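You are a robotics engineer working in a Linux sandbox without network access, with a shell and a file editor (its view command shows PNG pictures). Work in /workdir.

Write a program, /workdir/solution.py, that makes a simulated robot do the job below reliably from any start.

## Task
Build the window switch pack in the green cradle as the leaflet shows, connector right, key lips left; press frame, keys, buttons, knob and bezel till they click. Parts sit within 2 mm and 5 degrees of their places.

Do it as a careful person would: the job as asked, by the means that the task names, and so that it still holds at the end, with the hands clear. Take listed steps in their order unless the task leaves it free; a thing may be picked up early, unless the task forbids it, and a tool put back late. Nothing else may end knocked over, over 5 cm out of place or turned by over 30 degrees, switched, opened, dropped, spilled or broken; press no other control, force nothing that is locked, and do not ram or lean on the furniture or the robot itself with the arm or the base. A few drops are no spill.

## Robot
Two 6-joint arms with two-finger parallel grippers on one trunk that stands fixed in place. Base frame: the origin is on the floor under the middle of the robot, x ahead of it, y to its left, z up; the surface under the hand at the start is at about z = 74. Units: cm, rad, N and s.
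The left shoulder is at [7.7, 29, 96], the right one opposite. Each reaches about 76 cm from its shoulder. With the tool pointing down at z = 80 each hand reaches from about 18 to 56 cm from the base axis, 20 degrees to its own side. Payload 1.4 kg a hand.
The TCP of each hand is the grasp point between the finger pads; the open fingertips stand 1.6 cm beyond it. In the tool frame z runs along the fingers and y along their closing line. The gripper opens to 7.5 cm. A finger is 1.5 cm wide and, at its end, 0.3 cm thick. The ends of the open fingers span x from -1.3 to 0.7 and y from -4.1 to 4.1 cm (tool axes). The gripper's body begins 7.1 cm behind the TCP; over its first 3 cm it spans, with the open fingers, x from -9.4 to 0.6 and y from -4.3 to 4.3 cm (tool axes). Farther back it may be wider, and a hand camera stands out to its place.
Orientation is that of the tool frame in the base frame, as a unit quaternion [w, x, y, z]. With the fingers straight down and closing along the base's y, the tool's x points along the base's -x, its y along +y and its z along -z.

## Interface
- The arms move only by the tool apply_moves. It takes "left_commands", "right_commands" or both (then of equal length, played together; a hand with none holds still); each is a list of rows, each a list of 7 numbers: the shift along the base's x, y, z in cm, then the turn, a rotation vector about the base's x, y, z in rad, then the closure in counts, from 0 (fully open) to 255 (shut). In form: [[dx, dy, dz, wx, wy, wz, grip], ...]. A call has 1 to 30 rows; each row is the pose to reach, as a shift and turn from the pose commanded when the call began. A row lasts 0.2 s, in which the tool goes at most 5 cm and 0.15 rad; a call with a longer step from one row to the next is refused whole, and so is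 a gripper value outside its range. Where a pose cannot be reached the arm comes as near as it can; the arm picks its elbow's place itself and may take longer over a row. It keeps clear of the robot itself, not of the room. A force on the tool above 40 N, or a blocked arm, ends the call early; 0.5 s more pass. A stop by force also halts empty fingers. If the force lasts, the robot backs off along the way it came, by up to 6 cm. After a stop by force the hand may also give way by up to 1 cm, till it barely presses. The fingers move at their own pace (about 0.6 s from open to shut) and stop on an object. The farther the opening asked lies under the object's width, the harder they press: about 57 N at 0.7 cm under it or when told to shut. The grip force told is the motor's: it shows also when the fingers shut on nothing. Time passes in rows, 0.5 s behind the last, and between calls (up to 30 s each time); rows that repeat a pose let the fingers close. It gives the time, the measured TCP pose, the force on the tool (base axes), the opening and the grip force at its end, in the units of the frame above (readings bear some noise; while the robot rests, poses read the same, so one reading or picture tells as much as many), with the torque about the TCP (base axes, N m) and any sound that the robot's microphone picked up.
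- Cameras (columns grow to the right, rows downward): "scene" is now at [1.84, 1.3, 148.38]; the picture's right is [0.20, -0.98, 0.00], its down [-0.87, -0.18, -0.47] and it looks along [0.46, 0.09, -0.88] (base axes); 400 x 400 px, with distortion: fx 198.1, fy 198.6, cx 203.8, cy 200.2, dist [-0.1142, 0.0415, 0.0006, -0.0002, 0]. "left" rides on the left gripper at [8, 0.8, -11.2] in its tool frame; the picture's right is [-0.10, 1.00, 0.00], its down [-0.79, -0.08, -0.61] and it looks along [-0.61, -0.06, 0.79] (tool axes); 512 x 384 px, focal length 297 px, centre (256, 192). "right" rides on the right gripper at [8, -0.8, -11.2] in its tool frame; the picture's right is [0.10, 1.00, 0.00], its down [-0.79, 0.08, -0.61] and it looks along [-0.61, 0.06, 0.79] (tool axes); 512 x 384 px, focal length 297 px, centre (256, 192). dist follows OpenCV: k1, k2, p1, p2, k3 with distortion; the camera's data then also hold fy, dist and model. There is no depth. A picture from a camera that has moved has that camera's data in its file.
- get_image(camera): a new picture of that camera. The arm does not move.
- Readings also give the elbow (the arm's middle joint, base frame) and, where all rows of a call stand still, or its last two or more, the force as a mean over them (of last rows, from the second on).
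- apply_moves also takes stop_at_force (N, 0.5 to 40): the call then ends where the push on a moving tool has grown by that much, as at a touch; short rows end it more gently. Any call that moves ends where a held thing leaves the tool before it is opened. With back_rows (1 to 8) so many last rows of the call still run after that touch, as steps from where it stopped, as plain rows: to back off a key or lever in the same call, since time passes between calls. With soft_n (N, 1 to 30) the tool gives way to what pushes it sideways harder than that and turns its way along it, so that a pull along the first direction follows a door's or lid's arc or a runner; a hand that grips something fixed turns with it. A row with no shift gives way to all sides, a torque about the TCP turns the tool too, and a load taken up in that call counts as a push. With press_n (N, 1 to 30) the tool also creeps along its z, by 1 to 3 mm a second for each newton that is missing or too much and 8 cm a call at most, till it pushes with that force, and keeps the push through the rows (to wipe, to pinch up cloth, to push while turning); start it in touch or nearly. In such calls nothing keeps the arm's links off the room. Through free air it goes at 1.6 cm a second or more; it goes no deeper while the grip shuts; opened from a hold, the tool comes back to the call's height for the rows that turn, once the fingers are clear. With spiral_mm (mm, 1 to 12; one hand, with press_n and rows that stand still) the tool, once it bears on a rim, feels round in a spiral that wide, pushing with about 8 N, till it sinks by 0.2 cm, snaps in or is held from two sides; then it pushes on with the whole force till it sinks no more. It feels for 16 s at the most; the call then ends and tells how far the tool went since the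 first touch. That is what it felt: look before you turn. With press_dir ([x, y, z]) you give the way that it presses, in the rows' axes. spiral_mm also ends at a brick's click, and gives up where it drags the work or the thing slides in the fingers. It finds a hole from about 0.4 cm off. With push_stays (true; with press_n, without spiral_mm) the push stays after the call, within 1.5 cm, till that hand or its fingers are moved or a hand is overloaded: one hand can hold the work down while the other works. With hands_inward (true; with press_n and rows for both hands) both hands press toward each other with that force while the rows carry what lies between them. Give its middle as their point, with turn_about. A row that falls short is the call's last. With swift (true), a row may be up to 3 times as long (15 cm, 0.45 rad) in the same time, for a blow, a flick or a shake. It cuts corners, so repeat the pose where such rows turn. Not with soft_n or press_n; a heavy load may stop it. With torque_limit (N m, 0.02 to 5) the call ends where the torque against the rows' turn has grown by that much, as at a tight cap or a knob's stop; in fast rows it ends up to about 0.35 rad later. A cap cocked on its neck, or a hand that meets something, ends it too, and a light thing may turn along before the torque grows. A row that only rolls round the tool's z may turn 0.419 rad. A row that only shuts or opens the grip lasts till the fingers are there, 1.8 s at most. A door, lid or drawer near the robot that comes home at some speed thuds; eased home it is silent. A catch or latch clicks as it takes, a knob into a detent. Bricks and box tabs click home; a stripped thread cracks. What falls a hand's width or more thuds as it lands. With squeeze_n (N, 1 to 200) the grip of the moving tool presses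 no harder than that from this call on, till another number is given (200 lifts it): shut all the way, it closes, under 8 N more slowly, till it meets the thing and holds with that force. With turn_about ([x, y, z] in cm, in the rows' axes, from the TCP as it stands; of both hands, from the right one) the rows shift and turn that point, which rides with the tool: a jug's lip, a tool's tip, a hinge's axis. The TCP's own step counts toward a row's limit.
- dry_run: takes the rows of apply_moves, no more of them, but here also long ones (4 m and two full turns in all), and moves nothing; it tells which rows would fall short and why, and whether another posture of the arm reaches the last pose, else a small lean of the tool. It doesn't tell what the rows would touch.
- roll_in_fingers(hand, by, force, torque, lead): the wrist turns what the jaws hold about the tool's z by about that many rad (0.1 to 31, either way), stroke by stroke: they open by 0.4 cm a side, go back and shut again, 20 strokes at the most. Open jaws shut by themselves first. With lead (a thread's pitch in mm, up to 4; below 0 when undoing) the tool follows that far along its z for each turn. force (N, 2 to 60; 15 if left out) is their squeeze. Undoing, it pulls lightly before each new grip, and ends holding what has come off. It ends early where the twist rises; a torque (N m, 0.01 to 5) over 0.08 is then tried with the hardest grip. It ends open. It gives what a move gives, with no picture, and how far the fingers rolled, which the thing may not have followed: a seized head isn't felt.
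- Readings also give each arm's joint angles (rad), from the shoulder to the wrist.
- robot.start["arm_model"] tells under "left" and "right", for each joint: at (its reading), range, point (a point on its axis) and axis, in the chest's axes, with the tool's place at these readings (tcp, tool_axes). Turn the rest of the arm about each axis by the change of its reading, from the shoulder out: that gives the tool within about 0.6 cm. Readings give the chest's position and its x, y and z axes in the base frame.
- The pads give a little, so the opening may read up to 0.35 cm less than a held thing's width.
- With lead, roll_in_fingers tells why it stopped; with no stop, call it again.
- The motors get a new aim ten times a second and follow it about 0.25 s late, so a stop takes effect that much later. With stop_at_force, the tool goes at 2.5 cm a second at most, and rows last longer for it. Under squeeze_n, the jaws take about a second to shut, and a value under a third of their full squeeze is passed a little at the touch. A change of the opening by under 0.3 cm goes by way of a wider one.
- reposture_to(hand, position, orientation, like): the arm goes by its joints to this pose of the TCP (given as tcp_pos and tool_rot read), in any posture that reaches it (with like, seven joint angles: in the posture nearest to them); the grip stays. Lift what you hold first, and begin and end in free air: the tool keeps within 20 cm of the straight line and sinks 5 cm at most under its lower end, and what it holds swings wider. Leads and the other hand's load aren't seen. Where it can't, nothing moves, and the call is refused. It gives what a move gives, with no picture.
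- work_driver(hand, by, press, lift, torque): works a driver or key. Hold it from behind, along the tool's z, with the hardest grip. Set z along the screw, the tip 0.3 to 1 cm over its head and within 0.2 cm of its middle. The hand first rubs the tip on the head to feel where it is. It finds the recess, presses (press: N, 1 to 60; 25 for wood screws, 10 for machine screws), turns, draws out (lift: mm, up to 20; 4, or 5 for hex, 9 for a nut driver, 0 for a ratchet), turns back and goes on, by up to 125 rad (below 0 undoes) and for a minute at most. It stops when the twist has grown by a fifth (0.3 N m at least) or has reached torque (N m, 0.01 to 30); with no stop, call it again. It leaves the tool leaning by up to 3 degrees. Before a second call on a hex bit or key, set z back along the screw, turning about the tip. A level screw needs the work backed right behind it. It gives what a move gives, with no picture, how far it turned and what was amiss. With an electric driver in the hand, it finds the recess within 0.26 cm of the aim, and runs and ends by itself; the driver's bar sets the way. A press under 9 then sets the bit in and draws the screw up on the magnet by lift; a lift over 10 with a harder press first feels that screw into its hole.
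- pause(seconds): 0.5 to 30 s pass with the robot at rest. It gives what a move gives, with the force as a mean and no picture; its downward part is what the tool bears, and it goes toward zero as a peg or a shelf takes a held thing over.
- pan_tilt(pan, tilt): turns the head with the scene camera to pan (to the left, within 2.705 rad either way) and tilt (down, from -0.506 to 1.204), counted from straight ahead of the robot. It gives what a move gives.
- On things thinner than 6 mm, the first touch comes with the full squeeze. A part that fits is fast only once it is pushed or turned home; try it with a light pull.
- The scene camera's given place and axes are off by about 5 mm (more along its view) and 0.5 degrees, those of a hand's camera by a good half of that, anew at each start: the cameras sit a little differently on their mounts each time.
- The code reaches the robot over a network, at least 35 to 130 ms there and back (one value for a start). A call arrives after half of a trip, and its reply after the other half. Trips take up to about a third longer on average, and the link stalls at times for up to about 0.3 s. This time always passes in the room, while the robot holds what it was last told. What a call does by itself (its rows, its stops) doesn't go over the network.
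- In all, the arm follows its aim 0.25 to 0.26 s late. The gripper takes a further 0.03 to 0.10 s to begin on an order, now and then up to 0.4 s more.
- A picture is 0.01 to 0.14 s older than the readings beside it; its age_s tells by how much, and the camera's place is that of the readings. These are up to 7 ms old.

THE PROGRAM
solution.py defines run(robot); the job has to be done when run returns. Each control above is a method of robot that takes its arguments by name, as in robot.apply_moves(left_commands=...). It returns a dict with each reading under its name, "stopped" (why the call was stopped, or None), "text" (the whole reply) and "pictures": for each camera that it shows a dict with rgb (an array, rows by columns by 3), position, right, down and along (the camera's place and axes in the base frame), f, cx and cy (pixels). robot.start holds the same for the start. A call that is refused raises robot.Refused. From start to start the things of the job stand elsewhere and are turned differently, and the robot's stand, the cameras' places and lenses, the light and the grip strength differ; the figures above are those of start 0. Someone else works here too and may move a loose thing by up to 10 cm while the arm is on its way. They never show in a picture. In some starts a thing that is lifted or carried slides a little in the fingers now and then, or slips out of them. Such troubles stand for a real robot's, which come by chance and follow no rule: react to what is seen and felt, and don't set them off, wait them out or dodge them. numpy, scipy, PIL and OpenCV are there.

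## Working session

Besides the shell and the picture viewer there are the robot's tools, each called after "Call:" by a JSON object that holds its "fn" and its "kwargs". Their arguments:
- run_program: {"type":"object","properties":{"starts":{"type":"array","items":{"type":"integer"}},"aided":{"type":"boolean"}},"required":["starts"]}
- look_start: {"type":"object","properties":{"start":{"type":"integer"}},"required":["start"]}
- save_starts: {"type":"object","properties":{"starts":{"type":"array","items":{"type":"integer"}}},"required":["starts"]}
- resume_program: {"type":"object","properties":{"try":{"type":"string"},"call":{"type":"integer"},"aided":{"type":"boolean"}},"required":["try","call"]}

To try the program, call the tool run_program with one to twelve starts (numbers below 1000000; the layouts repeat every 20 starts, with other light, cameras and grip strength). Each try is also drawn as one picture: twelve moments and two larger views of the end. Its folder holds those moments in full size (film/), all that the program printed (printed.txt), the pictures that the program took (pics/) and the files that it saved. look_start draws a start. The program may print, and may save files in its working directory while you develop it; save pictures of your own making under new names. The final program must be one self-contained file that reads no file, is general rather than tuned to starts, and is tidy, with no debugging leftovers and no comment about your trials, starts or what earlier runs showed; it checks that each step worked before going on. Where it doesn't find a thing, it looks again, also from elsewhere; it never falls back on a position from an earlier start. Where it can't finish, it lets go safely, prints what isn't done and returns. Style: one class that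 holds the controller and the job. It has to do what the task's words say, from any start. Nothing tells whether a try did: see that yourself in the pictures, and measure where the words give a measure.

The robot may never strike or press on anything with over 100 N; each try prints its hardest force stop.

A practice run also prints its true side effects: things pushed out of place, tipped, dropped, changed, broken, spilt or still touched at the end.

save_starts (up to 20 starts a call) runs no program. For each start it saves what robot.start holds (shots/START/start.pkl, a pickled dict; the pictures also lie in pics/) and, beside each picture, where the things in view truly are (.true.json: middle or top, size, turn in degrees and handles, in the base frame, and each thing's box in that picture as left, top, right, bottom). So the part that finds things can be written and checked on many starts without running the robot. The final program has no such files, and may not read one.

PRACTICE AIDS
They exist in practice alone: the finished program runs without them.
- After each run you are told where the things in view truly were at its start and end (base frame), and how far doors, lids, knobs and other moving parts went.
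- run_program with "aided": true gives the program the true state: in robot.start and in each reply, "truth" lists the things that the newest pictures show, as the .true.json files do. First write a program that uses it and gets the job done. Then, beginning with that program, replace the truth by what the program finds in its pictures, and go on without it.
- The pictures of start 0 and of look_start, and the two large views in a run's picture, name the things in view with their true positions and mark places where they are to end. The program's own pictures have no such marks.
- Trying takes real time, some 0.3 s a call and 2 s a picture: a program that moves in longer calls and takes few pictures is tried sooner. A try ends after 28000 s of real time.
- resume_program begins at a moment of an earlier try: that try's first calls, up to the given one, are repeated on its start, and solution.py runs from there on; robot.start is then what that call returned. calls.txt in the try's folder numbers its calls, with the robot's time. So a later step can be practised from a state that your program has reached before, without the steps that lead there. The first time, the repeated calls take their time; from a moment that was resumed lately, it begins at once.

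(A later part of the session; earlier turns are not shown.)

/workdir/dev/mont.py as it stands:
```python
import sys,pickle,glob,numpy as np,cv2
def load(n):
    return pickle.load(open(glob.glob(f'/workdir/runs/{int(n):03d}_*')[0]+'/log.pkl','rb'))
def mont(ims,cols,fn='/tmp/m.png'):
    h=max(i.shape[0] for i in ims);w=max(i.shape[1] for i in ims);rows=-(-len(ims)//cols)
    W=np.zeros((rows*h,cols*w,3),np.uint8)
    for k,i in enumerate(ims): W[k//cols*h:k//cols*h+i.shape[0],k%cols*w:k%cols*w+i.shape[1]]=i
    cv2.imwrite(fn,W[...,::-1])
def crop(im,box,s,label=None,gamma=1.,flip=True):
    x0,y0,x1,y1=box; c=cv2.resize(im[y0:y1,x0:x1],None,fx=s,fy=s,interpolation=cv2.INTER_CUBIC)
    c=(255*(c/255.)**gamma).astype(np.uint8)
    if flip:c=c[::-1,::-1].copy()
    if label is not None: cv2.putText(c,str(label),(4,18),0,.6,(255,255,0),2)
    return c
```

```bash
cd /workdir/dev; cat src/g_see.py; cat tap.py lib.py e9.py fake.py
```

```text
    # ------------------------------------------------------------------------------------------------------ seeing

    def find_bench(self):
        """Finds the cradle, the mat and the leaflet with the scene camera, which turns if they are not in view."""
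        for arm in self.arms:
            self.withdraw(arm)
        pan, tilt = self.robot.start["head pan, tilt"]
        for turn in (0, 0.6, -0.6):
            if turn:
                self.note(self.robot.pan_tilt(pan=pan + turn, tilt=tilt))
            view = picture_view(self.robot.get_image(camera="scene")["pictures"]["scene"])
            hidden = np.any([shadowed(view, *self.outline(arm, self.tool(arm))) for arm in self.arms], 0)
            mat = mat_coloured(cv2.GaussianBlur(view.image, (0, 0), 1)) & (view.image[..., 2] > 90)
            if mat.sum() < 1000:
                continue
            middle = np.median(on_plane(view, np.argwhere(mat)[:, ::-1], TABLE), 0)
            for place in flat_candidates(view, ["cradle"], middle, 40, hidden & ~mat, 1)["cradle"]:
                facing_away = place[:2, 1] @ place[:2, 3] < 0
                self.bench = node(pose((*place[:2, 3], TABLE), (0, 0, heading(place) + np.pi * facing_away)))
                self.cradle = node(pose((0, 0, PLATE)), self.bench, SHAPES["cradle"], kind="cradle", step=None)
                self.mat, bounds = surroundings(view, self.bench, hidden & ~mat)
                self.things, self.room = [self.cradle], self.room[:1] + bounds
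                return self.calibrate()
        raise Setback("the cradle is not in view")

    def calibration_slopes(self, arm, joints):
        """How the hand's pose on the bench changes with both arms' zero errors and with the bench's place."""
        tool, slopes = chain(arm.links, joints)[0], np.zeros((6, 15))
        first = 6 * (arm is self.arms[1])
        slopes[:, first:first + 6] = jacobian(arm.links, joints, tool[:3, 3])
        slopes[:2, 12:14] = -np.eye(2)
        slopes[:, 14] = -np.r_[np.cross((0, 0, 1), tool[:3, 3] - self.bench.local[:3, 3]), 0, 0, 1]
        return tool, np.kron(np.eye(2), tool[:3, :3].T) @ slopes

    def calibrate(self):
        """Fits the joints' zero errors and the bench's place to the hand poses that the pictures have shown."""
        stiffness = np.array([0.01, 0.015, 0.02, 0.04, 0.04, 0.04] * 2 + [1, 1, 0.03]) ** -2
        for _ in range(3 if len(self.sightings) < 12 else 1):
            drift = offset(self.bench.prior, self.bench.local)
            state = np.r_[self.arms[0].zero, self.arms[1].zero, self.bench.local[:2, 3] - self.bench.prior[:2, 3], drift[5]]
            information, pull = np.diag(stiffness), -stiffness * state
            for arm, joints, seen, certainty in self.sightings[:12] + self.sightings[12:][-50:]:
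                tool, slopes = self.calibration_slopes(arm, joints + arm.zero)
                miss = offset(tool, self.bench.local @ seen)
                if len(self.sightings) >= 12:
                    certainty = certainty / (1 + miss @ certainty @ miss / 20)
                information += slopes.T @ certainty @ slopes
                pull += slopes.T @ certainty @ miss
            self.doubt = np.linalg.inv(information)
            step = self.doubt @ pull
            for arm, change in zip(self.arms, (step[:6], step[6:12])):
                arm.zero = arm.zero + change
            self.bench.local = pose((*step[12:14], 0)) @ self.bench.local @ pose(turn=(0, 0, step[14]))

    def hand_nodes(self, arm):
        """The hand as a node that pictures may correct, with its fingers, its palm and what it holds."""
        arm.trim = np.eye(4)
        slopes = self.calibration_slopes(arm, arm.joints)[1]
        arm.hand = node(self.tool(arm), sigma=np.sqrt(np.diag(slopes @ self.doubt @ slopes.T) + HAND_SIGMA ** 2))
        gap = arm.gap if arm.held else arm.opening
        arm.fingers = [node(pose((0, side * gap / 2, 0)), arm.hand, shape) for side, shape in zip(BOTH, FINGERS)]
        if arm.held:
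            arm.held.parent = arm.hand
        return arm.fingers + [node(np.eye(4), arm.hand, PALM)]

    def picture(self, arm):
        view = picture_view(self.robot.get_image(camera=arm.name)["pictures"][arm.name], arm.gains)
        arm.gains = view.gains
        view.usable[288:] = 0
        if len(arm.views) < 4 and not arm.held:
            self.fit_mount(arm, view)
        view.parent, view.local = arm.hand, arm.mount.local
        centres, radii = arm_spheres(self.other(arm).links, self.tool(self.other(arm)), self.other(arm).joints)
        view.usable = view.usable * ~shadowed(view, centres, radii) * ~silhouettes(view, arm.fingers + self.other(arm).fingers, 2)
        return view

    def fit_mount(self, arm, view):
        """Finds how the camera sits on the hand, from the fingers in its first pictures."""
        fingers = [node(finger.local, shape=finger.shape) for finger in arm.fingers]
        arm.views.append((Record(**{**vars(view), "local": np.eye(4), "parent": arm.mount}), fingers))
        fit([(arm.views[-1][0], finger) for finger in fingers], [arm.mount], fingers, (14, 5, 3) if len(arm.views) == 1 else (3,))
        for reach in (2, 1.5):
            found = [probes(old, finger, pair) for old, pair in arm.views for finger in pair]
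            adjust([match(probe, reach) for probe in found if probe], [arm.mount], 0.3 + 0.4 * reach)

    def look(self, arms, focus=()):
        """Takes a picture with each arm's camera and corrects the hands and the things in view by them.

        Each thing that was compared gets, as its share, how much of its outline was found.
        """
        scene = self.things + [part for arm in self.arms for part in self.hand_nodes(arm)]
        views = [self.picture(arm) for arm in arms]
        pairs = [(view, thing) for view in views for thing in self.landmarks(view, focus)]
        free = [arm.hand for arm in arms]
        free += [thing for thing in self.things if thing.sigma is not None and any(thing is pair[1] for pair in pairs)]
        for item in free:
            item.prior = item.local
        vague = max(300 * (norm(arm.hand.sigma[:3]) / 25 + norm(arm.hand.sigma[3:])) for arm in arms)
        if vague > 5:
            large = [pair for pair in pairs if norm(pair[1].shape.high) > 4]
            fit(large, free, scene, (min(2.5 * vague, 60), 12, 5) if vague > 10 else (2.5 * vague, 5))
        roaming = [thing for thing in free[len(arms):] if max(thing.sigma[:3]) > 0.12]
        fit([pair for pair in pairs if among(pair[1], roaming)], roaming, scene, (12, 4))
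        result = fit(pairs, free, scene, (3, 1.5, 1.5))
        for thing in self.things:
            mine = [k for k, pair in enumerate(pairs) if pair[1] is thing]
            thing.count = result.count[mine].sum()
            thing.share = result.share[mine] @ result.count[mine] / max(thing.count, 1)
        self.learn(arms, free, result.information)
        for view in views:
            view.scene = scene
        return views

    def landmarks(self, view, focus):
        """The things that a picture shows best, and those of special interest."""
        sizes = []
        for thing in self.things:
            pixels, depth = project(view, moved(world(thing), thing.shape.mids[::3]))
            visible = sample(view.usable, pixels) * (depth > 2) * (depth < 45)
            sizes.append(visible.sum() / max(depth.mean(), 10) ** 2 + among(thing, focus))
        return [self.things[k] for k in np.argsort(sizes)[::-1][:9] if sizes[k] > 0.008]

    def learn(self, arms, free, information):
        """Keeps what a fit has shown: how sure the things' places are now, and where the hands truly were."""
        prior = np.concatenate([np.square(item.sigma) for item in free]) ** -1
        doubt = np.linalg.inv(information + np.diag(prior))
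        for item, sigma in list(zip(free, np.sqrt(np.diag(doubt)).reshape(-1, 6)))[len(arms):]:
            if item.share > 0.5:
                item.sigma = np.minimum(item.sigma, np.maximum(sigma, [0.03] * 3 + [0.03 / norm(item.shape.high)] * 3))
            else:
                item.local = item.prior
        seen = [inverse(self.bench.local) @ arm.hand.local for arm in self.arms]
        for k, arm in enumerate(arms):
            own = slice(6 * k, 6 * k + 6)
            gained = np.linalg.inv(doubt[own, own]) - np.diag(prior[own])
            certainty = gained @ np.linalg.inv(np.eye(6) + np.diag(HAND_SIGMA ** 2) @ gained)
            joints = arm.joints + FLEX * weight_torques(arm.links, arm.joints) - BACKLASH * arm.lead
            if all(old[0] is not arm or np.abs(old[1] - joints).max() > 0.08 for old in self.sightings[-6:]):
                self.sightings.append((arm, joints, seen[arm is self.arms[1]], certainty))
        self.calibrate()
        for arm, local in zip(self.arms, seen):
            arm.hand.local = self.bench.local @ local
            if among(arm, arms):
                arm.trim = inverse(self.tool(arm)) @ arm.hand.local

    def missing(self):
        kinds = STANDS + [step.kind for step in STEPS]
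        for thing in self.things:
            if thing.kind in kinds:
                kinds.remove(thing.kind)
        return kinds

    def take_stock(self, view):
        """Forgets the loose parts that the picture does not show where they were, and looks for those not known."""
        gone = [thing for thing in self.things if self.is_loose(thing) and thing.count >= 14 and thing.share < 0.4]
        self.things = [thing for thing in self.things if not among(thing, gone)]
        view.scene = [thing for thing in view.scene if not among(thing, gone)]
        if self.missing():
            self.spot_large(view)
            self.spot_small(view)

    def is_loose(self, thing):
        return thing.step is None and thing.parent is self.bench and thing.kind not in STANDS + ["cradle"]

    def new_thing(self, kind, place, sigma=None):
        return node(inverse(self.bench.local) @ place, self.bench, SHAPES[kind], sigma, kind=kind, step=None, share=0, count=0)

    def refine(self, view, thing, reaches):
        result = fit([(view, thing)], [thing], view.scene, reaches)
        thing.share, thing.count = result.share[0], result.count[0]
        return thing

    def spot_large(self, view):
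        kinds = [kind for kind in LONG + STANDS if kind in self.missing()]
        if not kinds:
            return
        middle = on_plane(view, np.array([256.0, 130]), TABLE)
        hidden = silhouettes(view, [thing for thing in self.things if thing.kind not in STANDS[1:] + ["cradle"]])
        found = []
        for kind, places in flat_candidates(view, kinds, middle, 26, hidden, 2).items():
            for place in places:
                turns = [rotation((0, 0, heading(place) + extra)) for extra in (0, np.pi)]
                rise, lean = (0.012, 0.002) if kind in STANDS else (0.7, 0.06)
                height = TABLE + (0.9 if kind in ("board", "pad", "frame") else 0)
                thing = self.new_thing(kind, pose((*place[:2, 3], height), turns[0]), leeway(place, 1, 0.1, rise, lean))
                self.refine(view, thing, (12, 5, 4, 3, 1.5))
                if thing.share > 0.4:
                    found.append(self.refine(view, self.right_way_round(view, thing), (3, 1.5)))
        for thing in sorted(found, key=lambda thing: -thing.share):
            taken = any(norm(world(old)[:2, 3] - world(thing)[:2, 3]) < 2.5 and (old.kind in LONG + ["rack"]) == (thing.kind in LONG + ["rack"])
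                        for old in self.things if old.kind in LONG + STANDS)
            if thing.share > 0.68 and thing.count > 45 and thing.kind in self.missing() and not taken:
                thing.sigma = np.minimum(thing.sigma, leeway(thing.local, 0.2, 0.02, 0.2, 0.03))
                self.things.append(thing)
                view.scene.append(thing)

    def right_way_round(self, view, thing):
        """Turns a nearly symmetric thing by half a turn if the picture's colours say so."""
        twin = Record(**vars(thing))
        twin.local = twin.prior = thing.local @ pose(turn=(0, 0, np.pi))
        middle = moved(world(thing), (0, 0, thing.shape.high[2] / 2))
        surprise = norm(tints(view.image) - tints(np.float32(MAT))) * view.usable
        if colour_gain(view, surprise, twin, middle)[0] > colour_gain(view, surprise, thing, middle)[0] + 0.004:
            thing.local = thing.prior = twin.local
        return thing

    def spot_small(self, view):
        surprise, depth = surprises(view, view.scene)
        covered = np.zeros(surprise.shape, bool)
        for kinds, pixel, radius in colour_patches(view, surprise):
            kinds = [kind for kind in kinds if kind in self.missing()]
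            middle = on_plane(view, pixel, TABLE + 0.8)
            distance = norm(middle - world(view)[:3, 3])
            beyond = np.abs(moved(inverse(self.bench.local), middle)[:2] - self.mat.mean(0)) - np.ptp(self.mat, axis=0) / 2
            size = radius * distance / view.focal
            if not kinds or covered[int(pixel[1]), int(pixel[0])] or distance > 42 or beyond.max() > 3 or not 0.2 + 0.15 * (kinds != ["pusher"]) < size < 2:
                continue
            thing = self.identify(view, surprise, kinds, middle)
            if thing:
                self.things.append(thing)
                view.scene.append(thing)
                covered |= silhouettes(view, [thing], 2)
                surprise = surprise * ~covered

    def identify(self, view, surprise, kinds, middle):
        """The small part, and the way it lies, that explains the picture best around a point; None if none does."""
        best = None
        for tumbled in (False, True):
            guesses = []
            for kind in kinds:
                for lie, period in LIES[kind.split()[-1]][tumbled:None if tumbled else 1]:
                    for yaw in np.radians(np.arange(0, period, 15)):
                        place = resting(kind, rotation((0, 0, yaw)) @ lie, (*middle[:2], TABLE))
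                        gain, _, shift = colour_gain(view, surprise, self.new_thing(kind, place), middle, 8)
                        guesses.append((gain, kind, pose(shift) @ place))
            for _, kind, place in sorted(guesses, key=lambda guess: -guess[0])[:2 + 2 * len(kinds)]:
                thing = self.refine(view, self.new_thing(kind, place, leeway(place, 0.25, 0.2)), (3, 2, 1.5))
                gain, error, _ = colour_gain(view, surprise, thing, moved(world(thing), (thing.shape.low + thing.shape.high) / 2))
                thing.merit = gain * (0.5 + thing.share) * (0.9 if tumbled else 1)
                whole = sample(view.usable, project(view, moved(world(thing), box_corners(thing.shape)))[0]).mean()
                thing.error = error
                if thing.share > 0.5 and error < 0.16 and whole > 0.8 and gain > 0.15 and (best is None or thing.merit > best.merit):
                    best = thing
            if best and best.share > 0.85:
                break
        return best

    def view_point(self, point, distances=(30, 34), arms=None, avoid=None):
        """Brings a hand's camera over a point, looking down as steeply as it can, and returns that arm."""
        options = []
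        for arm in arms or [arm for arm in self.arms if not arm.held]:
            tools = self.vantages(arm, point, distances, [(256, 85)], (-20, -10, 0, 10, 20, 30, 40))
            if len(tools):
                joints = self.reach(arm, tools)[0]
                sights = unit(carried(tools, arm.mount.local[None, :3, 3])[:, 0] - point)
                cost = 3 * np.arccos(sights[:, 2]) + 0.6 * np.abs(joints[:, 5]) + 0.4 * np.abs(joints - arm.joints).max(1)
                cost += 0.5 * (self.clearance(arm, tools) < 1)
                for sight in avoid or []:
                    cost += 3 * np.exp(-(norm(sights - sight) / 0.35) ** 2)
                options.append((cost.min(), arm, tools[cost.argmin()], sights[cost.argmin()]))
        if not options:
            return None
        _, arm, tool, sight = min(options, key=lambda option: option[0])
        if avoid is not None:
            avoid.append(sight)
        arm.opening = (6, 3, 5, NARROW)[min(len(arm.views), 3)]
        self.travel(arm, tool)
        return arm

    def calibrate_arms(self):
        """Shows the cradle to each hand's camera from three sides."""
        for arm in self.arms:
            sights, good = [], 0
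            for distances in [(22, 26), (17, 20, 24), (20, 24, 28)] * 2:
                if good < 3 and self.view_point(moved(self.bench.local, (0, -1, PLATE)), distances, [arm], sights):
                    kept = len(self.sightings)
                    view, = self.look([arm], [self.cradle])
                    if self.cradle.share > 0.7:
                        good += 1
                    else:
                        del self.sightings[kept:]
                        self.calibrate()
            if not good:
                raise Setback(f"the {arm.name} hand's camera does not find the cradle")

    def search(self, done, near=None, rounds=3):
        """Looks over the mat, piece by piece and in each round from another side, until done() holds."""
        low, high = self.mat
        spots = [low + (high - low) * (x, 0) + (0, y) for x in (0.17, 0.5, 0.82) for y in (12, 32)]
        spots = [(moved(self.bench.local, (*spot, 1)), []) for spot in spots]
        if near is not None:
            spots = [(near, [])] + sorted(spots, key=lambda spot: norm(spot[0] - near))
        for round_number, (point, sights) in itertools.product(range(rounds), spots):
            if done():
                break
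            arm = self.view_point(point + (*self.random.uniform(-4, 4, 2) * (round_number > 0), 0), avoid=sights)
            if arm:
                self.take_stock(*self.look([arm]))
        return done()


# ======== DEV HARNESS
import pickle, time, traceback, re, os
LOG=open('log.txt','w')
np.set_printoptions(precision=2,suppress=True,linewidth=220)
def L(*a): print(*a,file=LOG,flush=True)
USUAL=re.compile(r"(left|right)_(tcp_pos|tool_rot|ft_force|mean force|torque|finger_gap|grip_force|joint angles|elbow)|stopped|text|time|chest|head pan|pictures|taken|truth|(left|right) joints allow")
class Tap:
    def __init__(s,robot):
        s.r=robot; s.start=robot.start; s.Refused=robot.Refused; s.n=0; s.f=open('calls.pkl','wb'); pickle.dump(('start',{},dict(robot.start)),s.f); s.t=0; s.odd=[]
    def mark(s,tag,**kw): pickle.dump(('mark',dict(kw,tag=tag),None),s.f); s.f.flush()
    def __getattr__(s,name):
        def call(**kw):
            s.n+=1
            out=getattr(s.r,name)(**kw); o=dict(out)
            o['pictures']={c:{**p,'rgb':None} for c,p in (out.get('pictures') or {}).items()}; o['n']=s.n
            pickle.dump((name,kw,o),s.f); s.f.flush(); s.t=out.get('time',s.t)
            odd={k:v for k,v in out.items() if not USUAL.match(k)}
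            if out.get('stopped'): odd['stopped']=out['stopped']
            if odd and not (name=='dry_run' and not any('short' in k for k in odd)): L('   !',s.n,name,str(odd)[:300]); s.odd.append(odd)
            return out
        return call
NAMES={'dark grey housing':'housing','green circuit board':'board','silicone key pad':'pad','white guide frame':'frame','grey trim bezel':'bezel','orange pusher':'pusher','silver window key':'silver key','black window key':'black key','red push button':'red button','green push button':'green button','blue push button':'blue button','black mirror knob':'knob'}
def mm(a,b): return (offset(a,b)*[10,10,10,57.3,57.3,57.3]).round(1)
def desc(t): return f"{t.kind}@{t.local[:3,3].round(1)}{np.degrees(heading(t.local)):.0f}/{np.degrees(np.arccos(np.clip(t.local[2,2],-1,1))):.0f} s{t.share:.2f}x{t.count:.0f}"
class Dev(SwitchPackBuilder):
    def snapshot(s,tag,views):
        s.robot.mark(tag,n=s.robot.n,cams=[world(v) for v in views],bench=s.bench.local,mat=s.mat,leaflet=s.room[1].local,things=[dict(kind=t.kind,pose=world(t),share=t.share,count=t.count,sigma=t.sigma,held=t.parent is not s.bench,built=t.step is not None) for t in s.things],
            arms=[dict(hand=a.hand.local,mount=a.mount.local,gap=a.gap if a.held else a.opening,zero=a.zero,joints=a.joints) for a in s.arms])
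    def look(s,arms,focus=()):
        t=time.process_time(); v=super().look(arms,focus); s.snapshot('look',v)
        L(f' look#{s.robot.n} t={s.robot.t} cpu={time.process_time()-t:.1f}',*[f'{a.name[0]}{mm(np.eye(4),a.trim)}' for a in arms],' '.join(f"{'*'*among(t,focus)}{t.kind[:3]}{t.share:.2f}" for t in s.things if t.count)); return v
    def take_stock(s,view):
        t=time.process_time(); old=list(s.things); super().take_stock(view); s.snapshot('stock',[view])
        for x in old:
            if not among(x,s.things): L('   - lost',desc(x))
        for x in s.things:
            if not among(x,old): L('   + new',desc(x),f"e{getattr(x,'error',0):.2f} m{getattr(x,'merit',0):.2f}")
        if time.process_time()-t>.2: L(f'   stock cpu={time.process_time()-t:.1f}')
import glob,pickle,sys,time,json,os
open('/tmp/all.py','w').write(''.join(open(f).read() for f in sorted(glob.glob('/workdir/dev/src/*.py'))))
exec(compile(open('/tmp/all.py').read(),'/tmp/all.py','exec'))
from mont import mont,crop
np.set_printoptions(precision=2,suppress=True,linewidth=190)
def rundir(n,s=None): return sorted(glob.glob(f'/workdir/runs/{int(n):03d}_start'+('*' if s is None else str(s))))[0]
def u8(im,gamma=1): return np.clip(255*(np.maximum(im,0)/255)**gamma,0,255).astype(np.uint8)
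def draw(view,found,s=2,box=None,gamma=.7,flip=True):
    im=cv2.resize(u8(view.image,gamma),None,fx=s,fy=s,interpolation=cv2.INTER_CUBIC); allp=[]
    for p in found:
        if not p or p.view is not view: continue
        px=project(view,moved(world(p.thing),p.points))[0]; allp.append(px)
        for a,d,m,w in zip(px,p.along,p.miss,p.score):
            c=(0,255,0) if abs(m)<.5 and w>.5 else (255,255,0) if abs(m)<1 and w>.5 else (255,0,0)
            cv2.line(im,tuple((((a-d*.25+.5)*s-.5)*16).astype(int)),tuple((((a+d*.25+.5)*s-.5)*16).astype(int)),c,1,cv2.LINE_AA,4)
    if box=='auto':
        P=np.vstack(allp); box=np.r_[np.maximum(P.min(0)-10,0),P.max(0)+10].astype(int)
    if box is not None: im=im[int(box[1]*s):int(box[3]*s),int(box[0]*s):int(box[2]*s)]
    return im[::-1,::-1].copy() if flip else im
def calls(d,pics=True):
    f=open(d+'/calls.pkl','rb');out=[];files=sorted(glob.glob(d+'/pics/*.png'),key=lambda x:int(os.path.basename(x).split('_')[0]))[3:]
    while True:
        try: c=pickle.load(f)
        except Exception: return out
        if c[0]=='get_image':
            for cam,p in c[2]['pictures'].items():
                p['file']=files.pop(0); assert cam in p['file']
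                if pics: p['rgb']=cv2.imread(p['file'])[...,::-1]
        out.append(c)
def run(robot):
    t=Tap(robot); b=Dev(t)
    try:
        b.find_bench(); L(b.bench.local[:2,3],b.mat.ravel(),b.room[1].local[:2,3]); b.calibrate_arms()
        b.search(lambda:False,rounds=2); L('missing',b.missing()); print(b.missing())
        arm=b.view_point(moved(world(b.room[1]),(11,0,6)),(24,28,32),avoid=[np.array([0,0,1.])]); t.get_image(camera=arm.name)
    except Exception: L(traceback.format_exc()); print('EXC')
"offline check of perception on the pictures of run 010"
from lib import *
os.chdir('/tmp');exec(open('/workdir/dev/tap.py').read());L=print
C=calls(rundir(10,int(sys.argv[1])))
class R:
    start=C[0][2];n=0;t=0
    def mark(s,*a,**k):pass
    def get_image(s,camera): return s.next
r=R();b=Dev(r);b.withdraw=lambda a:0;I=[i for i,c in enumerate(C) if c[0]=='get_image']
b.note(C[I[0]-1][2]);r.next=C[I[0]][2];b.find_bench()
for k,i in enumerate([I[x] for x in (4,11,1,43,50,40,3,5,9,45,47)]):
    m=C[i-1][1];b.note(C[i-2][2]);arm=b.arms[m['arm']=='right'];arm.opening=round(m['gap']/.6)*.6;arm.lead=m['last']['lead'];r.next=C[i][2]
    v,=b.look([arm],[b.cradle])
    if k>5:b.take_stock(v)
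print(b.missing())
```

```bash
cd /workdir/dev; python -m cProfile -o /tmp/p.prof fake.py 0 | cut -c1-170 | tail -32; python -c "
import pstats; pstats.Stats('/tmp/p.prof').sort_stats('cumtime').print_stats(22)" | cut -c1-130 | tail -26
```

```text
 look#0 t=0 cpu=0.1 l[ 0.  0.  0.  0. -0. -0.] *cra0.87
 look#0 t=0 cpu=0.1 l[-0.2  0.1  0.3  0.   0.1 -0.1] *cra0.86
 look#0 t=0 cpu=0.1 l[-0.5 -0.3 -0.5 -0.1 -0.1 -0.5] *cra0.83
 look#0 t=0 cpu=0.1 r[-0.2 -0.3 -0.  -0.1  0.1 -0. ] *cra0.88
 look#0 t=0 cpu=0.1 r[ 0.3 -1.1  0.7 -0.1  0.2  0. ] *cra0.84
 look#0 t=0 cpu=0.1 r[ 0.6 -1.3  1.2 -0.  -0.1 -0.1] *cra0.88
 look#0 t=0 cpu=0.1 l[-2.3 -1.   2.5 -0.5  0.1 -1. ] *cra0.86
   + new pad@[-18.6  -8.3   1.2]-4/1 s0.98x69 e0.00 m0.00
   + new rack@[ -0.  -10.2   0. ]180/0 s0.94x87 e0.00 m0.00
   + new blue button@[ -6.8 -17.8  -0. ]65/0 s0.99x32 e0.10 m0.85
   stock cpu=13.7
 look#0 t=0 cpu=0.1 l[-0.8  0.7  0.9  0.  -0.2 -0.6] *cra0.88 rac1.00
   + new housing@[-10.8   8.9  -0.3]-5/1 s0.99x181 e0.00 m0.00
   stock cpu=11.9
 look#0 t=0 cpu=0.1 l[-1.3  0.   0.8  0.1  0.  -0.7] *cra0.89 rac1.00 hou0.99
   + new board@[-20.6   1.5   1. ]-2/1 s0.85x94 e0.00 m0.00
   + new green button@[-14.1   1.4  -0. ]89/0 s0.55x26 e0.14 m0.42
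   + new silver key@[ 6.9  7.3 -0. ]-14/0 s0.92x63 e0.12 m2.31
   stock cpu=16.3
 look#0 t=0 cpu=0.2 r[-0.4 -0.3  0.  -0.1  0.   0. ] *cra0.91 pad0.93 rac0.98 blu0.88 hou0.96 boa0.46 sil0.92
   + new silver key@[12.6 -0.3  1.8]-110/180 s0.70x44 e0.15 m1.15
   stock cpu=7.9
 look#0 t=0 cpu=0.2 r[-0.5  0.1  0.5 -0.2 -0.2 -0. ] *cra0.92 pad0.98 rac0.98 hou0.98 boa0.64 gre0.59 sil0.88 sil0.69
   + new black key@[16.3 -4.1 -0. ]-30/0 s0.86x54 e0.15 m1.66
   + new knob@[13.5 -0.3  0.7]-13/90 s0.88x11 e0.09 m0.25
   stock cpu=6.9
['rails', 'rest', 'frame', 'pusher', 'pusher', 'pusher', 'pusher', 'black key', 'red button', 'bezel']

   ncalls  tottime  percall  cumtime  percall filename:lineno(function)
    370/1    0.004    0.000   59.597   59.597 {built-in method builtins.exec}
        1    0.001    0.001   59.597   59.597 fake.py:1(<module>)
        5    0.000    0.000   56.936   11.387 <string>:34(take_stock)
        5    0.000    0.000   56.933   11.387 /tmp/all.py:1192(take_stock)
        5    0.009    0.002   52.902   10.580 /tmp/all.py:1246(spot_small)
       77    0.189    0.002   52.740    0.685 /tmp/all.py:1264(identify)
    14776    1.290    0.000   41.669    0.003 /tmp/all.py:685(colour_gain)
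    30224   26.235    0.001   26.235    0.001 {matchTemplate}
    21374    5.684    0.000   14.065    0.001 /tmp/all.py:350(cast)
     1030    0.070    0.000   12.916    0.013 /tmp/all.py:493(fit)
      997    0.003    0.000   12.056    0.012 /tmp/all.py:1207(refine)
     3297    0.417    0.000    8.140    0.002 /tmp/all.py:387(probes)
  1120466    4.393    0.000    4.393    0.000 {method 'reduce' of 'numpy.ufunc' objects}
        5    0.002    0.000    4.031    0.806 /tmp/all.py:1212(spot_large)
   287383    3.024    0.000    3.089    0.000 /tmp/all.py:327(project)
     3141    0.611    0.000    2.583    0.001 /tmp/all.py:464(adjust)
     3204    0.709    0.000    1.997    0.001 /tmp/all.py:417(match)
        6    0.075    0.012    1.844    0.307 /tmp/all.py:580(flat_candidates)
    51249    1.483    0.000    1.679    0.000 /tmp/all.py:334(rays)
   398320    0.156    0.000    1.556    0.000 {method 'max' of 'numpy.ndarray' objects}
   357717    0.143    0.000    1.522    0.000 {method 'min' of 'numpy.ndarray' objects}
```

```bash
cd /workdir/dev; sed -i 's/zero=a.zero,joints=a.joints)/zero=a.zero,joints=a.joints,lead=a.lead,opening=a.opening)/' tap.py; cat src/*.py tap.py e9.py > ../solution.py
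```

```text
(no output)
```

Call:
{"fn": "run_program", "kwargs": {"starts": [2,3,5,6,8,10,15,16,19], "aided": true}}

```text
start 2: the program ran to its end; ended at 156 s after 45 calls; force stops 0; side effects: none; picture: runs/012_start2/film.png
truly, at the start (base frame, cm): dark grey housing middle [47.3, 36.5, 74.9], turned -57.0 degrees; green circuit board middle [38.3, 32.9, 75.4], turned -46.0 degrees; silicone key pad middle [31.5, 27.4, 75.5], turned -44.0 degrees; orange pusher middle [62.0, 24.9, 75.0], turned -109.0 degrees; orange pusher middle [50.0, -9.8, 75.0], turned -106.0 degrees; orange pusher middle [37.7, 18.3, 75.0], turned -86.0 degrees; orange pusher middle [47.8, 2.6, 75.0], turned -30.0 degrees; white guide frame middle [23.8, 19.1, 75.3], turned -35.0 degrees; silver window key middle [53.8, 1.5, 74.9], turned 57.0 degrees; silver window key middle [67.1, 8.3, 74.9], turned -42.0 degrees; black window key middle [58.4, 3.3, 74.9], turned -49.0 degrees; black window key middle [64.3, -1.3, 74.9], turned -29.0 degrees; red push button middle [58.9, 21.7, 74.7], turned -109.0 degrees; blue push button middle [35.3, 16.3, 74.7], turned 158.0 degrees; green push button middle [43.6, 19.9, 74.7], turned 177.0 degrees; black mirror knob middle [38.1, 6.9, 75.0], turned 44.0 degrees
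truly, at the end (base frame, cm): dark grey housing middle [47.3, 36.5, 74.9], turned -57.0 degrees; green circuit board middle [38.3, 32.9, 75.4], turned -46.0 degrees; silicone key pad middle [31.5, 27.4, 75.5], turned -44.0 degrees; orange pusher middle [50.0, -9.8, 75.0], turned -106.0 degrees; orange pusher middle [37.7, 18.3, 75.0], turned -86.0 degrees; orange pusher middle [47.8, 2.6, 75.0], turned -30.0 degrees; white guide frame middle [23.8, 19.1, 75.3], turned -35.0 degrees; silver window key middle [53.8, 1.5, 74.9], turned 57.0 degrees; silver window key middle [67.1, 8.3, 74.9], turned -42.0 degrees; black window key middle [58.4, 3.3, 74.9], turned -49.0 degrees; black window key middle [64.3, -1.3, 74.9], turned -29.0 degrees; red push button middle [58.9, 21.7, 74.7], turned -109.0 degrees; blue push button middle [35.3, 16.3, 74.7], turned 158.0 degrees; green push button middle [43.6, 19.9, 74.7], turned 177.0 degrees; black mirror knob middle [38.1, 6.9, 75.0], turned 44.0 degrees; grey trim bezel middle [70.3, 16.2, 74.7], turned -51.0 degrees
truly, parts that move: door turns from 0 (shut) to 100 (open) degrees: 0 at the start, 0 to 0 on the way, 0 at the end
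['rails', 'rest', 'board', 'pusher', 'pusher', 'pusher', 'pusher', 'black key', 'black key', 'red button']

start 3: the program ran to its end; ended at 150 s after 31 calls; force stops 0; side effects: none; picture: runs/012_start3/film.png
truly, at the start (base frame, cm): dark grey housing middle [37.3, 32.9, 74.9], turned -42.0 degrees; green circuit board middle [29.5, 28.3, 75.2], turned -45.0 degrees; silicone key pad middle [25.8, 19.8, 75.5], turned -43.0 degrees; orange pusher middle [41.4, 45.5, 75.0], turned -30.0 degrees; orange pusher middle [34.6, 15.6, 75.0], turned -57.0 degrees; orange pusher middle [50.9, 17.4, 75.0], turned 76.0 degrees; orange pusher middle [44.9, -10.6, 75.0], turned -147.0 degrees; white guide frame middle [34.3, -0.9, 74.7], turned 115.0 degrees; silver window key middle [54.9, -2.5, 74.9], turned -64.0 degrees; silver window key middle [48.4, -3.2, 74.9], turned -60.0 degrees; black window key middle [52.5, 2.0, 74.9], turned -90.0 degrees; black window key middle [55.3, -9.9, 74.9], turned -174.0 degrees; red push button middle [52.4, 13.7, 74.7], turned -38.0 degrees; green push button middle [58.7, -4.2, 74.7], turned 150.0 degrees; black mirror knob middle [44.8, -19.0, 75.0], turned 99.0 degrees; grey trim bezel middle [62.1, 7.5, 74.7], turned -49.0 degrees
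truly, at the end (base frame, cm): dark grey housing middle [37.3, 32.9, 74.9], turned -42.0 degrees; green circuit board middle [29.5, 28.3, 75.2], turned -45.0 degrees; silicone key pad middle [25.8, 19.8, 75.5], turned -43.0 degrees; orange pusher middle [50.9, 17.4, 75.0], turned 76.0 degrees; white guide frame middle [34.3, -0.9, 74.7], turned 115.0 degrees; silver window key middle [54.9, -2.5, 74.9], turned -64.0 degrees; silver window key middle [48.4, -3.2, 74.9], turned -60.0 degrees; black window key middle [52.5, 2.0, 74.9], turned -90.0 degrees; black window key middle [55.3, -9.9, 74.9], turned -174.0 degrees; red push button middle [52.4, 13.7, 74.7], turned -38.0 degrees; green push button middle [58.7, -4.2, 74.7], turned 150.0 degrees; black mirror knob middle [44.8, -19.0, 75.0], turned 99.0 degrees; grey trim bezel middle [62.1, 7.5, 74.7], turned -49.0 degrees; leaflet middle [67.0, 31.0, 87.3], turned -42.0 degrees
EXC

start 5: the program ran to its end; ended at 5 s after 5 calls; force stops 0; side effects: none; picture: runs/012_start5/film.png
truly, at the start (base frame, cm): dark grey housing middle [58.4, -10.4, 74.9], turned -93.0 degrees; green circuit board middle [49.4, -8.9, 75.4], turned -89.0 degrees; silicone key pad middle [41.0, -7.9, 75.5], turned -92.0 degrees; orange pusher middle [35.0, -31.5, 75.0], turned 131.0 degrees; orange pusher middle [39.6, -48.3, 75.0], turned 170.0 degrees; orange pusher middle [31.6, -42.1, 75.0], turned -176.0 degrees; orange pusher middle [32.6, -18.4, 75.0], turned -22.0 degrees; white guide frame middle [33.7, -8.0, 75.7], turned -84.0 degrees; silver window key middle [50.5, -42.9, 74.9], turned 47.0 degrees; black window key middle [37.7, -52.3, 74.9], turned 149.0 degrees; red push button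 middle [28.4, -19.4, 74.7], turned -6.0 degrees; blue push button middle [31.8, -29.8, 74.7], turned 95.0 degrees; black mirror knob middle [36.2, -25.0, 75.0], turned -32.0 degrees; grey trim bezel middle [60.3, -35.8, 74.7], turned -85.0 degrees; grey tray middle [46.8, 17.5, 75.1], turned -90.0 degrees; orange grease pot middle [39.8, 68.3, 75.7], turned -90.0 degrees
truly, at the end (base frame, cm): dark grey housing middle [58.4, -10.4, 74.9], turned -93.0 degrees; green circuit board middle [49.4, -8.9, 75.4], turned -89.0 degrees; silicone key pad middle [41.0, -7.9, 75.5], turned -92.0 degrees; orange pusher middle [35.0, -31.5, 75.0], turned 131.0 degrees; orange pusher middle [39.6, -48.3, 75.0], turned 170.0 degrees; orange pusher middle [31.6, -42.1, 75.0], turned -176.0 degrees; orange pusher middle [32.6, -18.4, 75.0], turned -22.0 degrees; white guide frame middle [33.7, -8.0, 75.7], turned -84.0 degrees; silver window key middle [50.5, -42.9, 74.9], turned 47.0 degrees; black window key middle [37.7, -52.3, 74.9], turned 149.0 degrees; red push button middle [28.4, -19.4, 74.7], turned -6.0 degrees; blue push button middle [31.8, -29.8, 74.7], turned 95.0 degrees; green push button middle [64.9, -15.1, 74.7], turned -131.0 degrees; black mirror knob middle [36.2, -25.0, 75.0], turned -32.0 degrees; grey trim bezel middle [60.3, -35.8, 74.7], turned -85.0 degrees; grey tray middle [46.8, 17.5, 75.1], turned -90.0 degrees
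EXC

start 6: the program ran to its end; ended at 32 s after 17 calls; force stops 0; side effects: none; picture: runs/012_start6/film.png
truly, at the start (base frame, cm): dark grey housing middle [47.1, 27.9, 74.9], turned -62.0 degrees; green circuit board middle [32.7, 26.9, 75.4], turned -61.0 degrees; silicone key pad middle [26.0, 22.3, 75.5], turned -46.0 degrees; orange pusher middle [56.0, -8.6, 75.0], turned -147.0 degrees; orange pusher middle [47.3, -8.9, 75.0], turned 93.0 degrees; orange pusher middle [33.0, 3.0, 75.0], turned 29.0 degrees; orange pusher middle [50.2, -10.8, 75.0], turned -85.0 degrees; white guide frame middle [44.0, 5.2, 75.6], turned 120.0 degrees; silver window key middle [57.6, 2.5, 74.9], turned -21.0 degrees; silver window key middle [59.2, 11.2, 74.9], turned -66.0 degrees; black window key middle [50.9, -5.1, 74.9], turned -52.0 degrees; black window key middle [39.9, -4.0, 74.9], turned -62.0 degrees; red push button middle [60.7, -2.3, 74.7], turned -6.0 degrees; blue push button middle [30.2, 0.9, 74.7], turned -85.0 degrees; green push button middle [30.4, 8.0, 74.7], turned 156.0 degrees; black mirror knob middle [54.8, -16.1, 75.0], turned -32.0 degrees
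truly, at the end (base frame, cm): dark grey housing middle [47.1, 27.9, 74.9], turned -62.0 degrees; green circuit board middle [32.7, 26.9, 75.4], turned -61.0 degrees; silicone key pad middle [26.0, 22.3, 75.5], turned -46.0 degrees; orange pusher middle [56.0, -8.6, 75.0], turned -147.0 degrees; orange pusher middle [47.3, -8.9, 75.0], turned 93.0 degrees; orange pusher middle [33.0, 3.0, 75.0], turned 29.0 degrees; white guide frame middle [44.0, 5.2, 75.6], turned 120.0 degrees; silver window key middle [57.6, 2.5, 74.9], turned -21.0 degrees; silver window key middle [59.2, 11.2, 74.9], turned -66.0 degrees; black window key middle [50.9, -5.1, 74.9], turned -52.0 degrees; black window key middle [39.9, -4.0, 74.9], turned -62.0 degrees; red push button middle [60.7, -2.3, 74.7], turned -6.0 degrees; blue push button middle [30.2, 0.9, 74.7], turned -85.0 degrees; green push button middle [30.4, 8.0, 74.7], turned 156.0 degrees; black mirror knob middle [54.8, -16.1, 75.0], turned -32.0 degrees; grey trim bezel middle [70.4, -7.2, 74.7], turned 48.0 degrees
EXC

start 8: the program ran to its end; ended at 158 s after 44 calls; force stops 0; side effects: none; picture: runs/012_start8/film.png
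truly, at the start (base frame, cm): dark grey housing middle [50.2, 23.8, 74.9], turned 115.0 degrees; green circuit board middle [35.5, 23.9, 75.4], turned -54.0 degrees; silicone key pad middle [29.6, 17.3, 75.5], turned -45.0 degrees; orange pusher middle [48.7, 0.1, 74.4], turned 120.0 degrees; orange pusher middle [24.2, 2.2, 75.0], turned 69.0 degrees; orange pusher middle [36.6, -1.6, 75.0], turned 136.0 degrees; orange pusher middle [51.3, -5.4, 75.0], turned 57.0 degrees; white guide frame middle [23.8, 11.4, 75.7], turned -41.0 degrees; silver window key middle [58.6, -2.1, 74.9], turned -125.0 degrees; silver window key middle [63.5, -0.1, 74.9], turned 113.0 degrees; black window key middle [39.5, -4.8, 74.9], turned -52.0 degrees; black window key middle [48.3, -14.6, 74.9], turned -47.0 degrees; red push button middle [28.6, -2.0, 74.7], turned 13.0 degrees; green push button middle [57.9, -12.9, 74.7], turned 30.0 degrees; black mirror knob middle [43.4, 14.8, 75.0], turned 39.0 degrees; grey trim bezel middle [68.0, 6.9, 74.7], turned 143.0 degrees
truly, at the end (base frame, cm): dark grey housing middle [50.2, 23.8, 74.9], turned 115.0 degrees; green circuit board middle [35.5, 23.9, 75.4], turned -54.0 degrees; silicone key pad middle [29.6, 17.3, 75.5], turned -45.0 degrees; white guide frame middle [23.8, 11.4, 75.7], turned -41.0 degrees; silver window key middle [58.6, -2.1, 74.9], turned -125.0 degrees; silver window key middle [63.5, -0.1, 74.9], turned 113.0 degrees; black window key middle [39.5, -4.8, 74.9], turned -52.0 degrees; black window key middle [48.3, -14.6, 74.9], turned -47.0 degrees; green push button middle [57.9, -12.9, 74.7], turned 30.0 degrees; grey trim bezel middle [68.0, 6.9, 74.7], turned 143.0 degrees; leaflet middle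 [75.7, 23.8, 87.3], turned -41.0 degrees
['rails', 'board', 'pusher', 'pusher', 'pusher', 'pusher', 'black key', 'red button', 'green button', 'bezel']
EXC

start 10: the program ran to its end; ended at 7 s after 5 calls; force stops 0; side effects: none; picture: runs/012_start10/film.png
truly, at the start (base frame, cm): dark grey housing middle [56.0, -13.1, 74.9], turned -89.0 degrees; green circuit board middle [46.9, -14.5, 75.4], turned -98.0 degrees; silicone key pad middle [37.3, -12.5, 75.5], turned -89.0 degrees; orange pusher middle [36.5, -45.3, 75.0], turned -75.0 degrees; orange pusher middle [29.3, -63.0, 75.0], turned 19.0 degrees; orange pusher middle [31.2, -34.7, 75.0], turned 123.0 degrees; orange pusher middle [25.0, -54.1, 75.0], turned 151.0 degrees; white guide frame middle [30.5, -13.3, 75.7], turned -88.0 degrees; silver window key middle [45.1, -45.7, 74.9], turned -95.0 degrees; silver window key middle [48.2, -53.7, 74.9], turned -91.0 degrees; black window key middle [44.2, -53.6, 74.9], turned -77.0 degrees; black window key middle [28.1, -45.2, 74.9], turned -109.0 degrees; red push button middle [30.1, -27.1, 74.7], turned -120.0 degrees; green push button middle [40.1, -33.5, 74.7], turned -158.0 degrees; black mirror knob middle [40.7, -45.7, 75.0], turned -11.0 degrees; grey trim bezel middle [56.8, -45.5, 74.7], turned -90.0 degrees
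truly, at the end (base frame, cm): dark grey housing middle [56.0, -13.1, 74.9], turned -89.0 degrees; green circuit board middle [46.9, -14.5, 75.4], turned -98.0 degrees; silicone key pad middle [37.3, -12.5, 75.5], turned -89.0 degrees; orange pusher middle [36.5, -45.3, 75.0], turned -75.0 degrees; orange pusher middle [31.2, -34.7, 75.0], turned 123.0 degrees; white guide frame middle [30.5, -13.3, 75.7], turned -88.0 degrees; silver window key middle [45.1, -45.7, 74.9], turned -95.0 degrees; silver window key middle [48.2, -53.7, 74.9], turned -91.0 degrees; black window key middle [44.2, -53.6, 74.9], turned -77.0 degrees; black window key middle [28.1, -45.2, 74.9], turned -109.0 degrees; red push button middle [30.1, -27.1, 74.7], turned -120.0 degrees; blue push button middle [54.8, -24.9, 74.7], turned 134.0 degrees; green push button middle [40.1, -33.5, 74.7], turned -158.0 degrees; black mirror knob middle [40.7, -45.7, 75.0], turned -11.0 degrees; grey trim bezel middle [56.8, -45.5, 74.7], turned -90.0 degrees; grey tray middle [41.8, 12.5, 75.1], turned -90.0 degrees
EXC

start 15: the program ran to its end; ended at 227 s after 41 calls; force stops 0; side effects: none; picture: runs/012_start15/film.png
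truly, at the start (base frame, cm): dark grey housing middle [43.5, 38.8, 74.9], turned 118.0 degrees; green circuit board middle [38.7, 25.1, 75.4], turned -41.0 degrees; silicone key pad middle [31.6, 22.7, 75.2], turned -43.0 degrees; orange pusher middle [36.3, 2.6, 75.0], turned 149.0 degrees; orange pusher middle [56.3, 22.1, 75.0], turned -43.0 degrees; orange pusher middle [47.2, 9.6, 75.0], turned 75.0 degrees; white guide frame middle [26.8, 16.1, 75.7], turned -42.0 degrees; silver window key middle [64.4, -1.8, 74.9], turned -22.0 degrees; silver window key middle [64.4, -9.1, 74.9], turned 74.0 degrees; black window key middle [56.9, -0.4, 74.9], turned 119.0 degrees; black window key middle [58.8, -7.5, 74.9], turned -37.0 degrees; red push button middle [43.8, -0.8, 74.7], turned -130.0 degrees; blue push button middle [60.4, 25.0, 74.7], turned -110.0 degrees; green push button middle [46.8, -12.9, 74.7], turned -67.0 degrees; black mirror knob middle [47.2, -5.4, 75.0], turned 167.0 degrees; grey trim bezel middle [71.0, 3.3, 74.7], turned -44.0 degrees
truly, at the end (base frame, cm): dark grey housing middle [43.5, 38.8, 74.9], turned 118.0 degrees; green circuit board middle [38.7, 25.1, 75.4], turned -41.0 degrees; silicone key pad middle [31.6, 22.7, 75.2], turned -43.0 degrees; orange pusher middle [56.3, 22.1, 75.0], turned -43.0 degrees; orange pusher middle [69.4, -9.3, 75.0], turned -152.0 degrees; orange pusher middle [47.2, 9.6, 75.0], turned 75.0 degrees; white guide frame middle [26.8, 16.1, 75.7], turned -42.0 degrees; silver window key middle [64.4, -1.8, 74.9], turned -22.0 degrees; silver window key middle [64.4, -9.1, 74.9], turned 74.0 degrees; black window key middle [56.9, -0.4, 74.9], turned 119.0 degrees; black window key middle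 [58.8, -7.5, 74.9], turned -37.0 degrees; grey trim bezel middle [71.0, 3.3, 74.7], turned -44.0 degrees; leaflet middle [77.4, 26.0, 87.3], turned -46.0 degrees
['rails', 'board', 'pusher', 'pusher', 'pusher', 'pusher', 'black key', 'black key', 'red button', 'green button', 'bezel']
EXC

start 16: the program ran to its end; ended at 194 s after 44 calls; force stops 0; side effects: none; picture: runs/012_start16/film.png
truly, at the start (base frame, cm): dark grey housing middle [39.4, 31.5, 74.9], turned -49.0 degrees; green circuit board middle [31.1, 30.0, 75.2], turned -45.0 degrees; silicone key pad middle [27.5, 21.6, 75.5], turned -39.0 degrees; orange pusher middle [59.6, -8.9, 75.0], turned 104.0 degrees; orange pusher middle [29.6, 4.1, 75.0], turned -130.0 degrees; orange pusher middle [37.2, 17.8, 75.0], turned 15.0 degrees; white guide frame middle [20.7, 16.5, 75.7], turned -49.0 degrees; silver window key middle [56.4, 1.3, 74.9], turned -18.0 degrees; silver window key middle [64.7, 3.6, 74.9], turned -53.0 degrees; black window key middle [50.9, -6.6, 74.9], turned -59.0 degrees; black window key middle [60.3, -2.4, 74.9], turned -30.0 degrees; red push button middle [34.0, 12.7, 74.7], turned -140.0 degrees; blue push button middle [46.4, -5.5, 74.7], turned 14.0 degrees; green push button middle [55.1, -3.3, 74.7], turned -173.0 degrees; black mirror knob middle [39.9, -4.0, 75.0], turned 74.0 degrees; grey trim bezel middle [60.2, 14.3, 74.7], turned -42.0 degrees
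truly, at the end (base frame, cm): dark grey housing middle [39.4, 31.5, 74.9], turned -49.0 degrees; green circuit board middle [31.1, 30.0, 75.2], turned -45.0 degrees; silicone key pad middle [27.5, 21.6, 75.5], turned -39.0 degrees; orange pusher middle [59.6, -8.9, 75.0], turned 104.0 degrees; orange pusher middle [58.9, 6.7, 75.0], turned 73.0 degrees; white guide frame middle [20.7, 16.5, 75.7], turned -49.0 degrees; silver window key middle [56.4, 1.3, 74.9], turned -18.0 degrees; silver window key middle [64.7, 3.6, 74.9], turned -53.0 degrees; black window key middle [50.9, -6.6, 74.9], turned -59.0 degrees; black window key middle [60.3, -2.4, 74.9], turned -30.0 degrees; blue push button middle [46.4, -5.5, 74.7], turned 14.0 degrees; green push button middle [55.1, -3.3, 74.7], turned -173.0 degrees; black mirror knob middle [39.9, -4.0, 75.0], turned 74.0 degrees; grey trim bezel middle [60.2, 14.3, 74.7], turned -42.0 degrees; leaflet middle [62.6, 35.2, 87.3], turned -51.0 degrees
['rest', 'board', 'pusher', 'pusher', 'pusher', 'pusher', 'black key', 'red button', 'knob', 'green button', 'bezel']

start 19: the program ran to its end; ended at 191 s after 45 calls; force stops 0; side effects: none; picture: runs/012_start19/film.png
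truly, at the start (base frame, cm): dark grey housing middle [44.7, 30.5, 74.9], turned -45.0 degrees; green circuit board middle [34.5, 30.3, 74.1], turned -46.0 degrees; silicone key pad middle [24.6, 20.9, 75.5], turned -43.0 degrees; orange pusher middle [53.0, 18.5, 75.0], turned 51.0 degrees; orange pusher middle [47.6, -3.3, 75.0], turned 118.0 degrees; orange pusher middle [43.4, 21.5, 75.0], turned 108.0 degrees; orange pusher middle [53.7, -2.5, 75.0], turned -153.0 degrees; white guide frame middle [26.3, 6.2, 75.3], turned -47.0 degrees; silver window key middle [58.6, 3.7, 74.9], turned -38.0 degrees; silver window key middle [56.4, 7.3, 74.9], turned -45.0 degrees; black window key middle [52.4, 1.4, 74.9], turned -171.0 degrees; black window key middle [56.8, -5.8, 74.9], turned -94.0 degrees; red push button middle [63.2, 0.1, 74.7], turned 34.0 degrees; green push button middle [46.4, -8.4, 74.7], turned -18.0 degrees; black mirror knob middle [34.2, 14.0, 75.0], turned 40.0 degrees; grey trim bezel middle [64.4, 8.4, 74.7], turned 137.0 degrees
truly, at the end (base frame, cm): dark grey housing middle [44.7, 30.5, 74.9], turned -45.0 degrees; green circuit board middle [34.5, 30.3, 74.1], turned -46.0 degrees; silicone key pad middle [24.6, 20.9, 75.5], turned -43.0 degrees; white guide frame middle [26.3, 6.2, 75.3], turned -47.0 degrees; silver window key middle [58.6, 3.7, 74.9], turned -38.0 degrees; silver window key middle [56.4, 7.3, 74.9], turned -45.0 degrees; black window key middle [52.4, 1.4, 74.9], turned -171.0 degrees; black window key middle [56.8, -5.8, 74.9], turned -94.0 degrees; red push button middle [63.2, 0.1, 74.7], turned 34.0 degrees; grey trim bezel middle [64.4, 8.4, 74.7], turned 137.0 degrees; leaflet middle [67.0, 31.3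, 87.3], turned -49.0 degrees
['rails', 'board', 'pusher', 'pusher', 'pusher', 'pusher', 'silver key', 'black key', 'red button', 'knob', 'green button', 'bezel']
```

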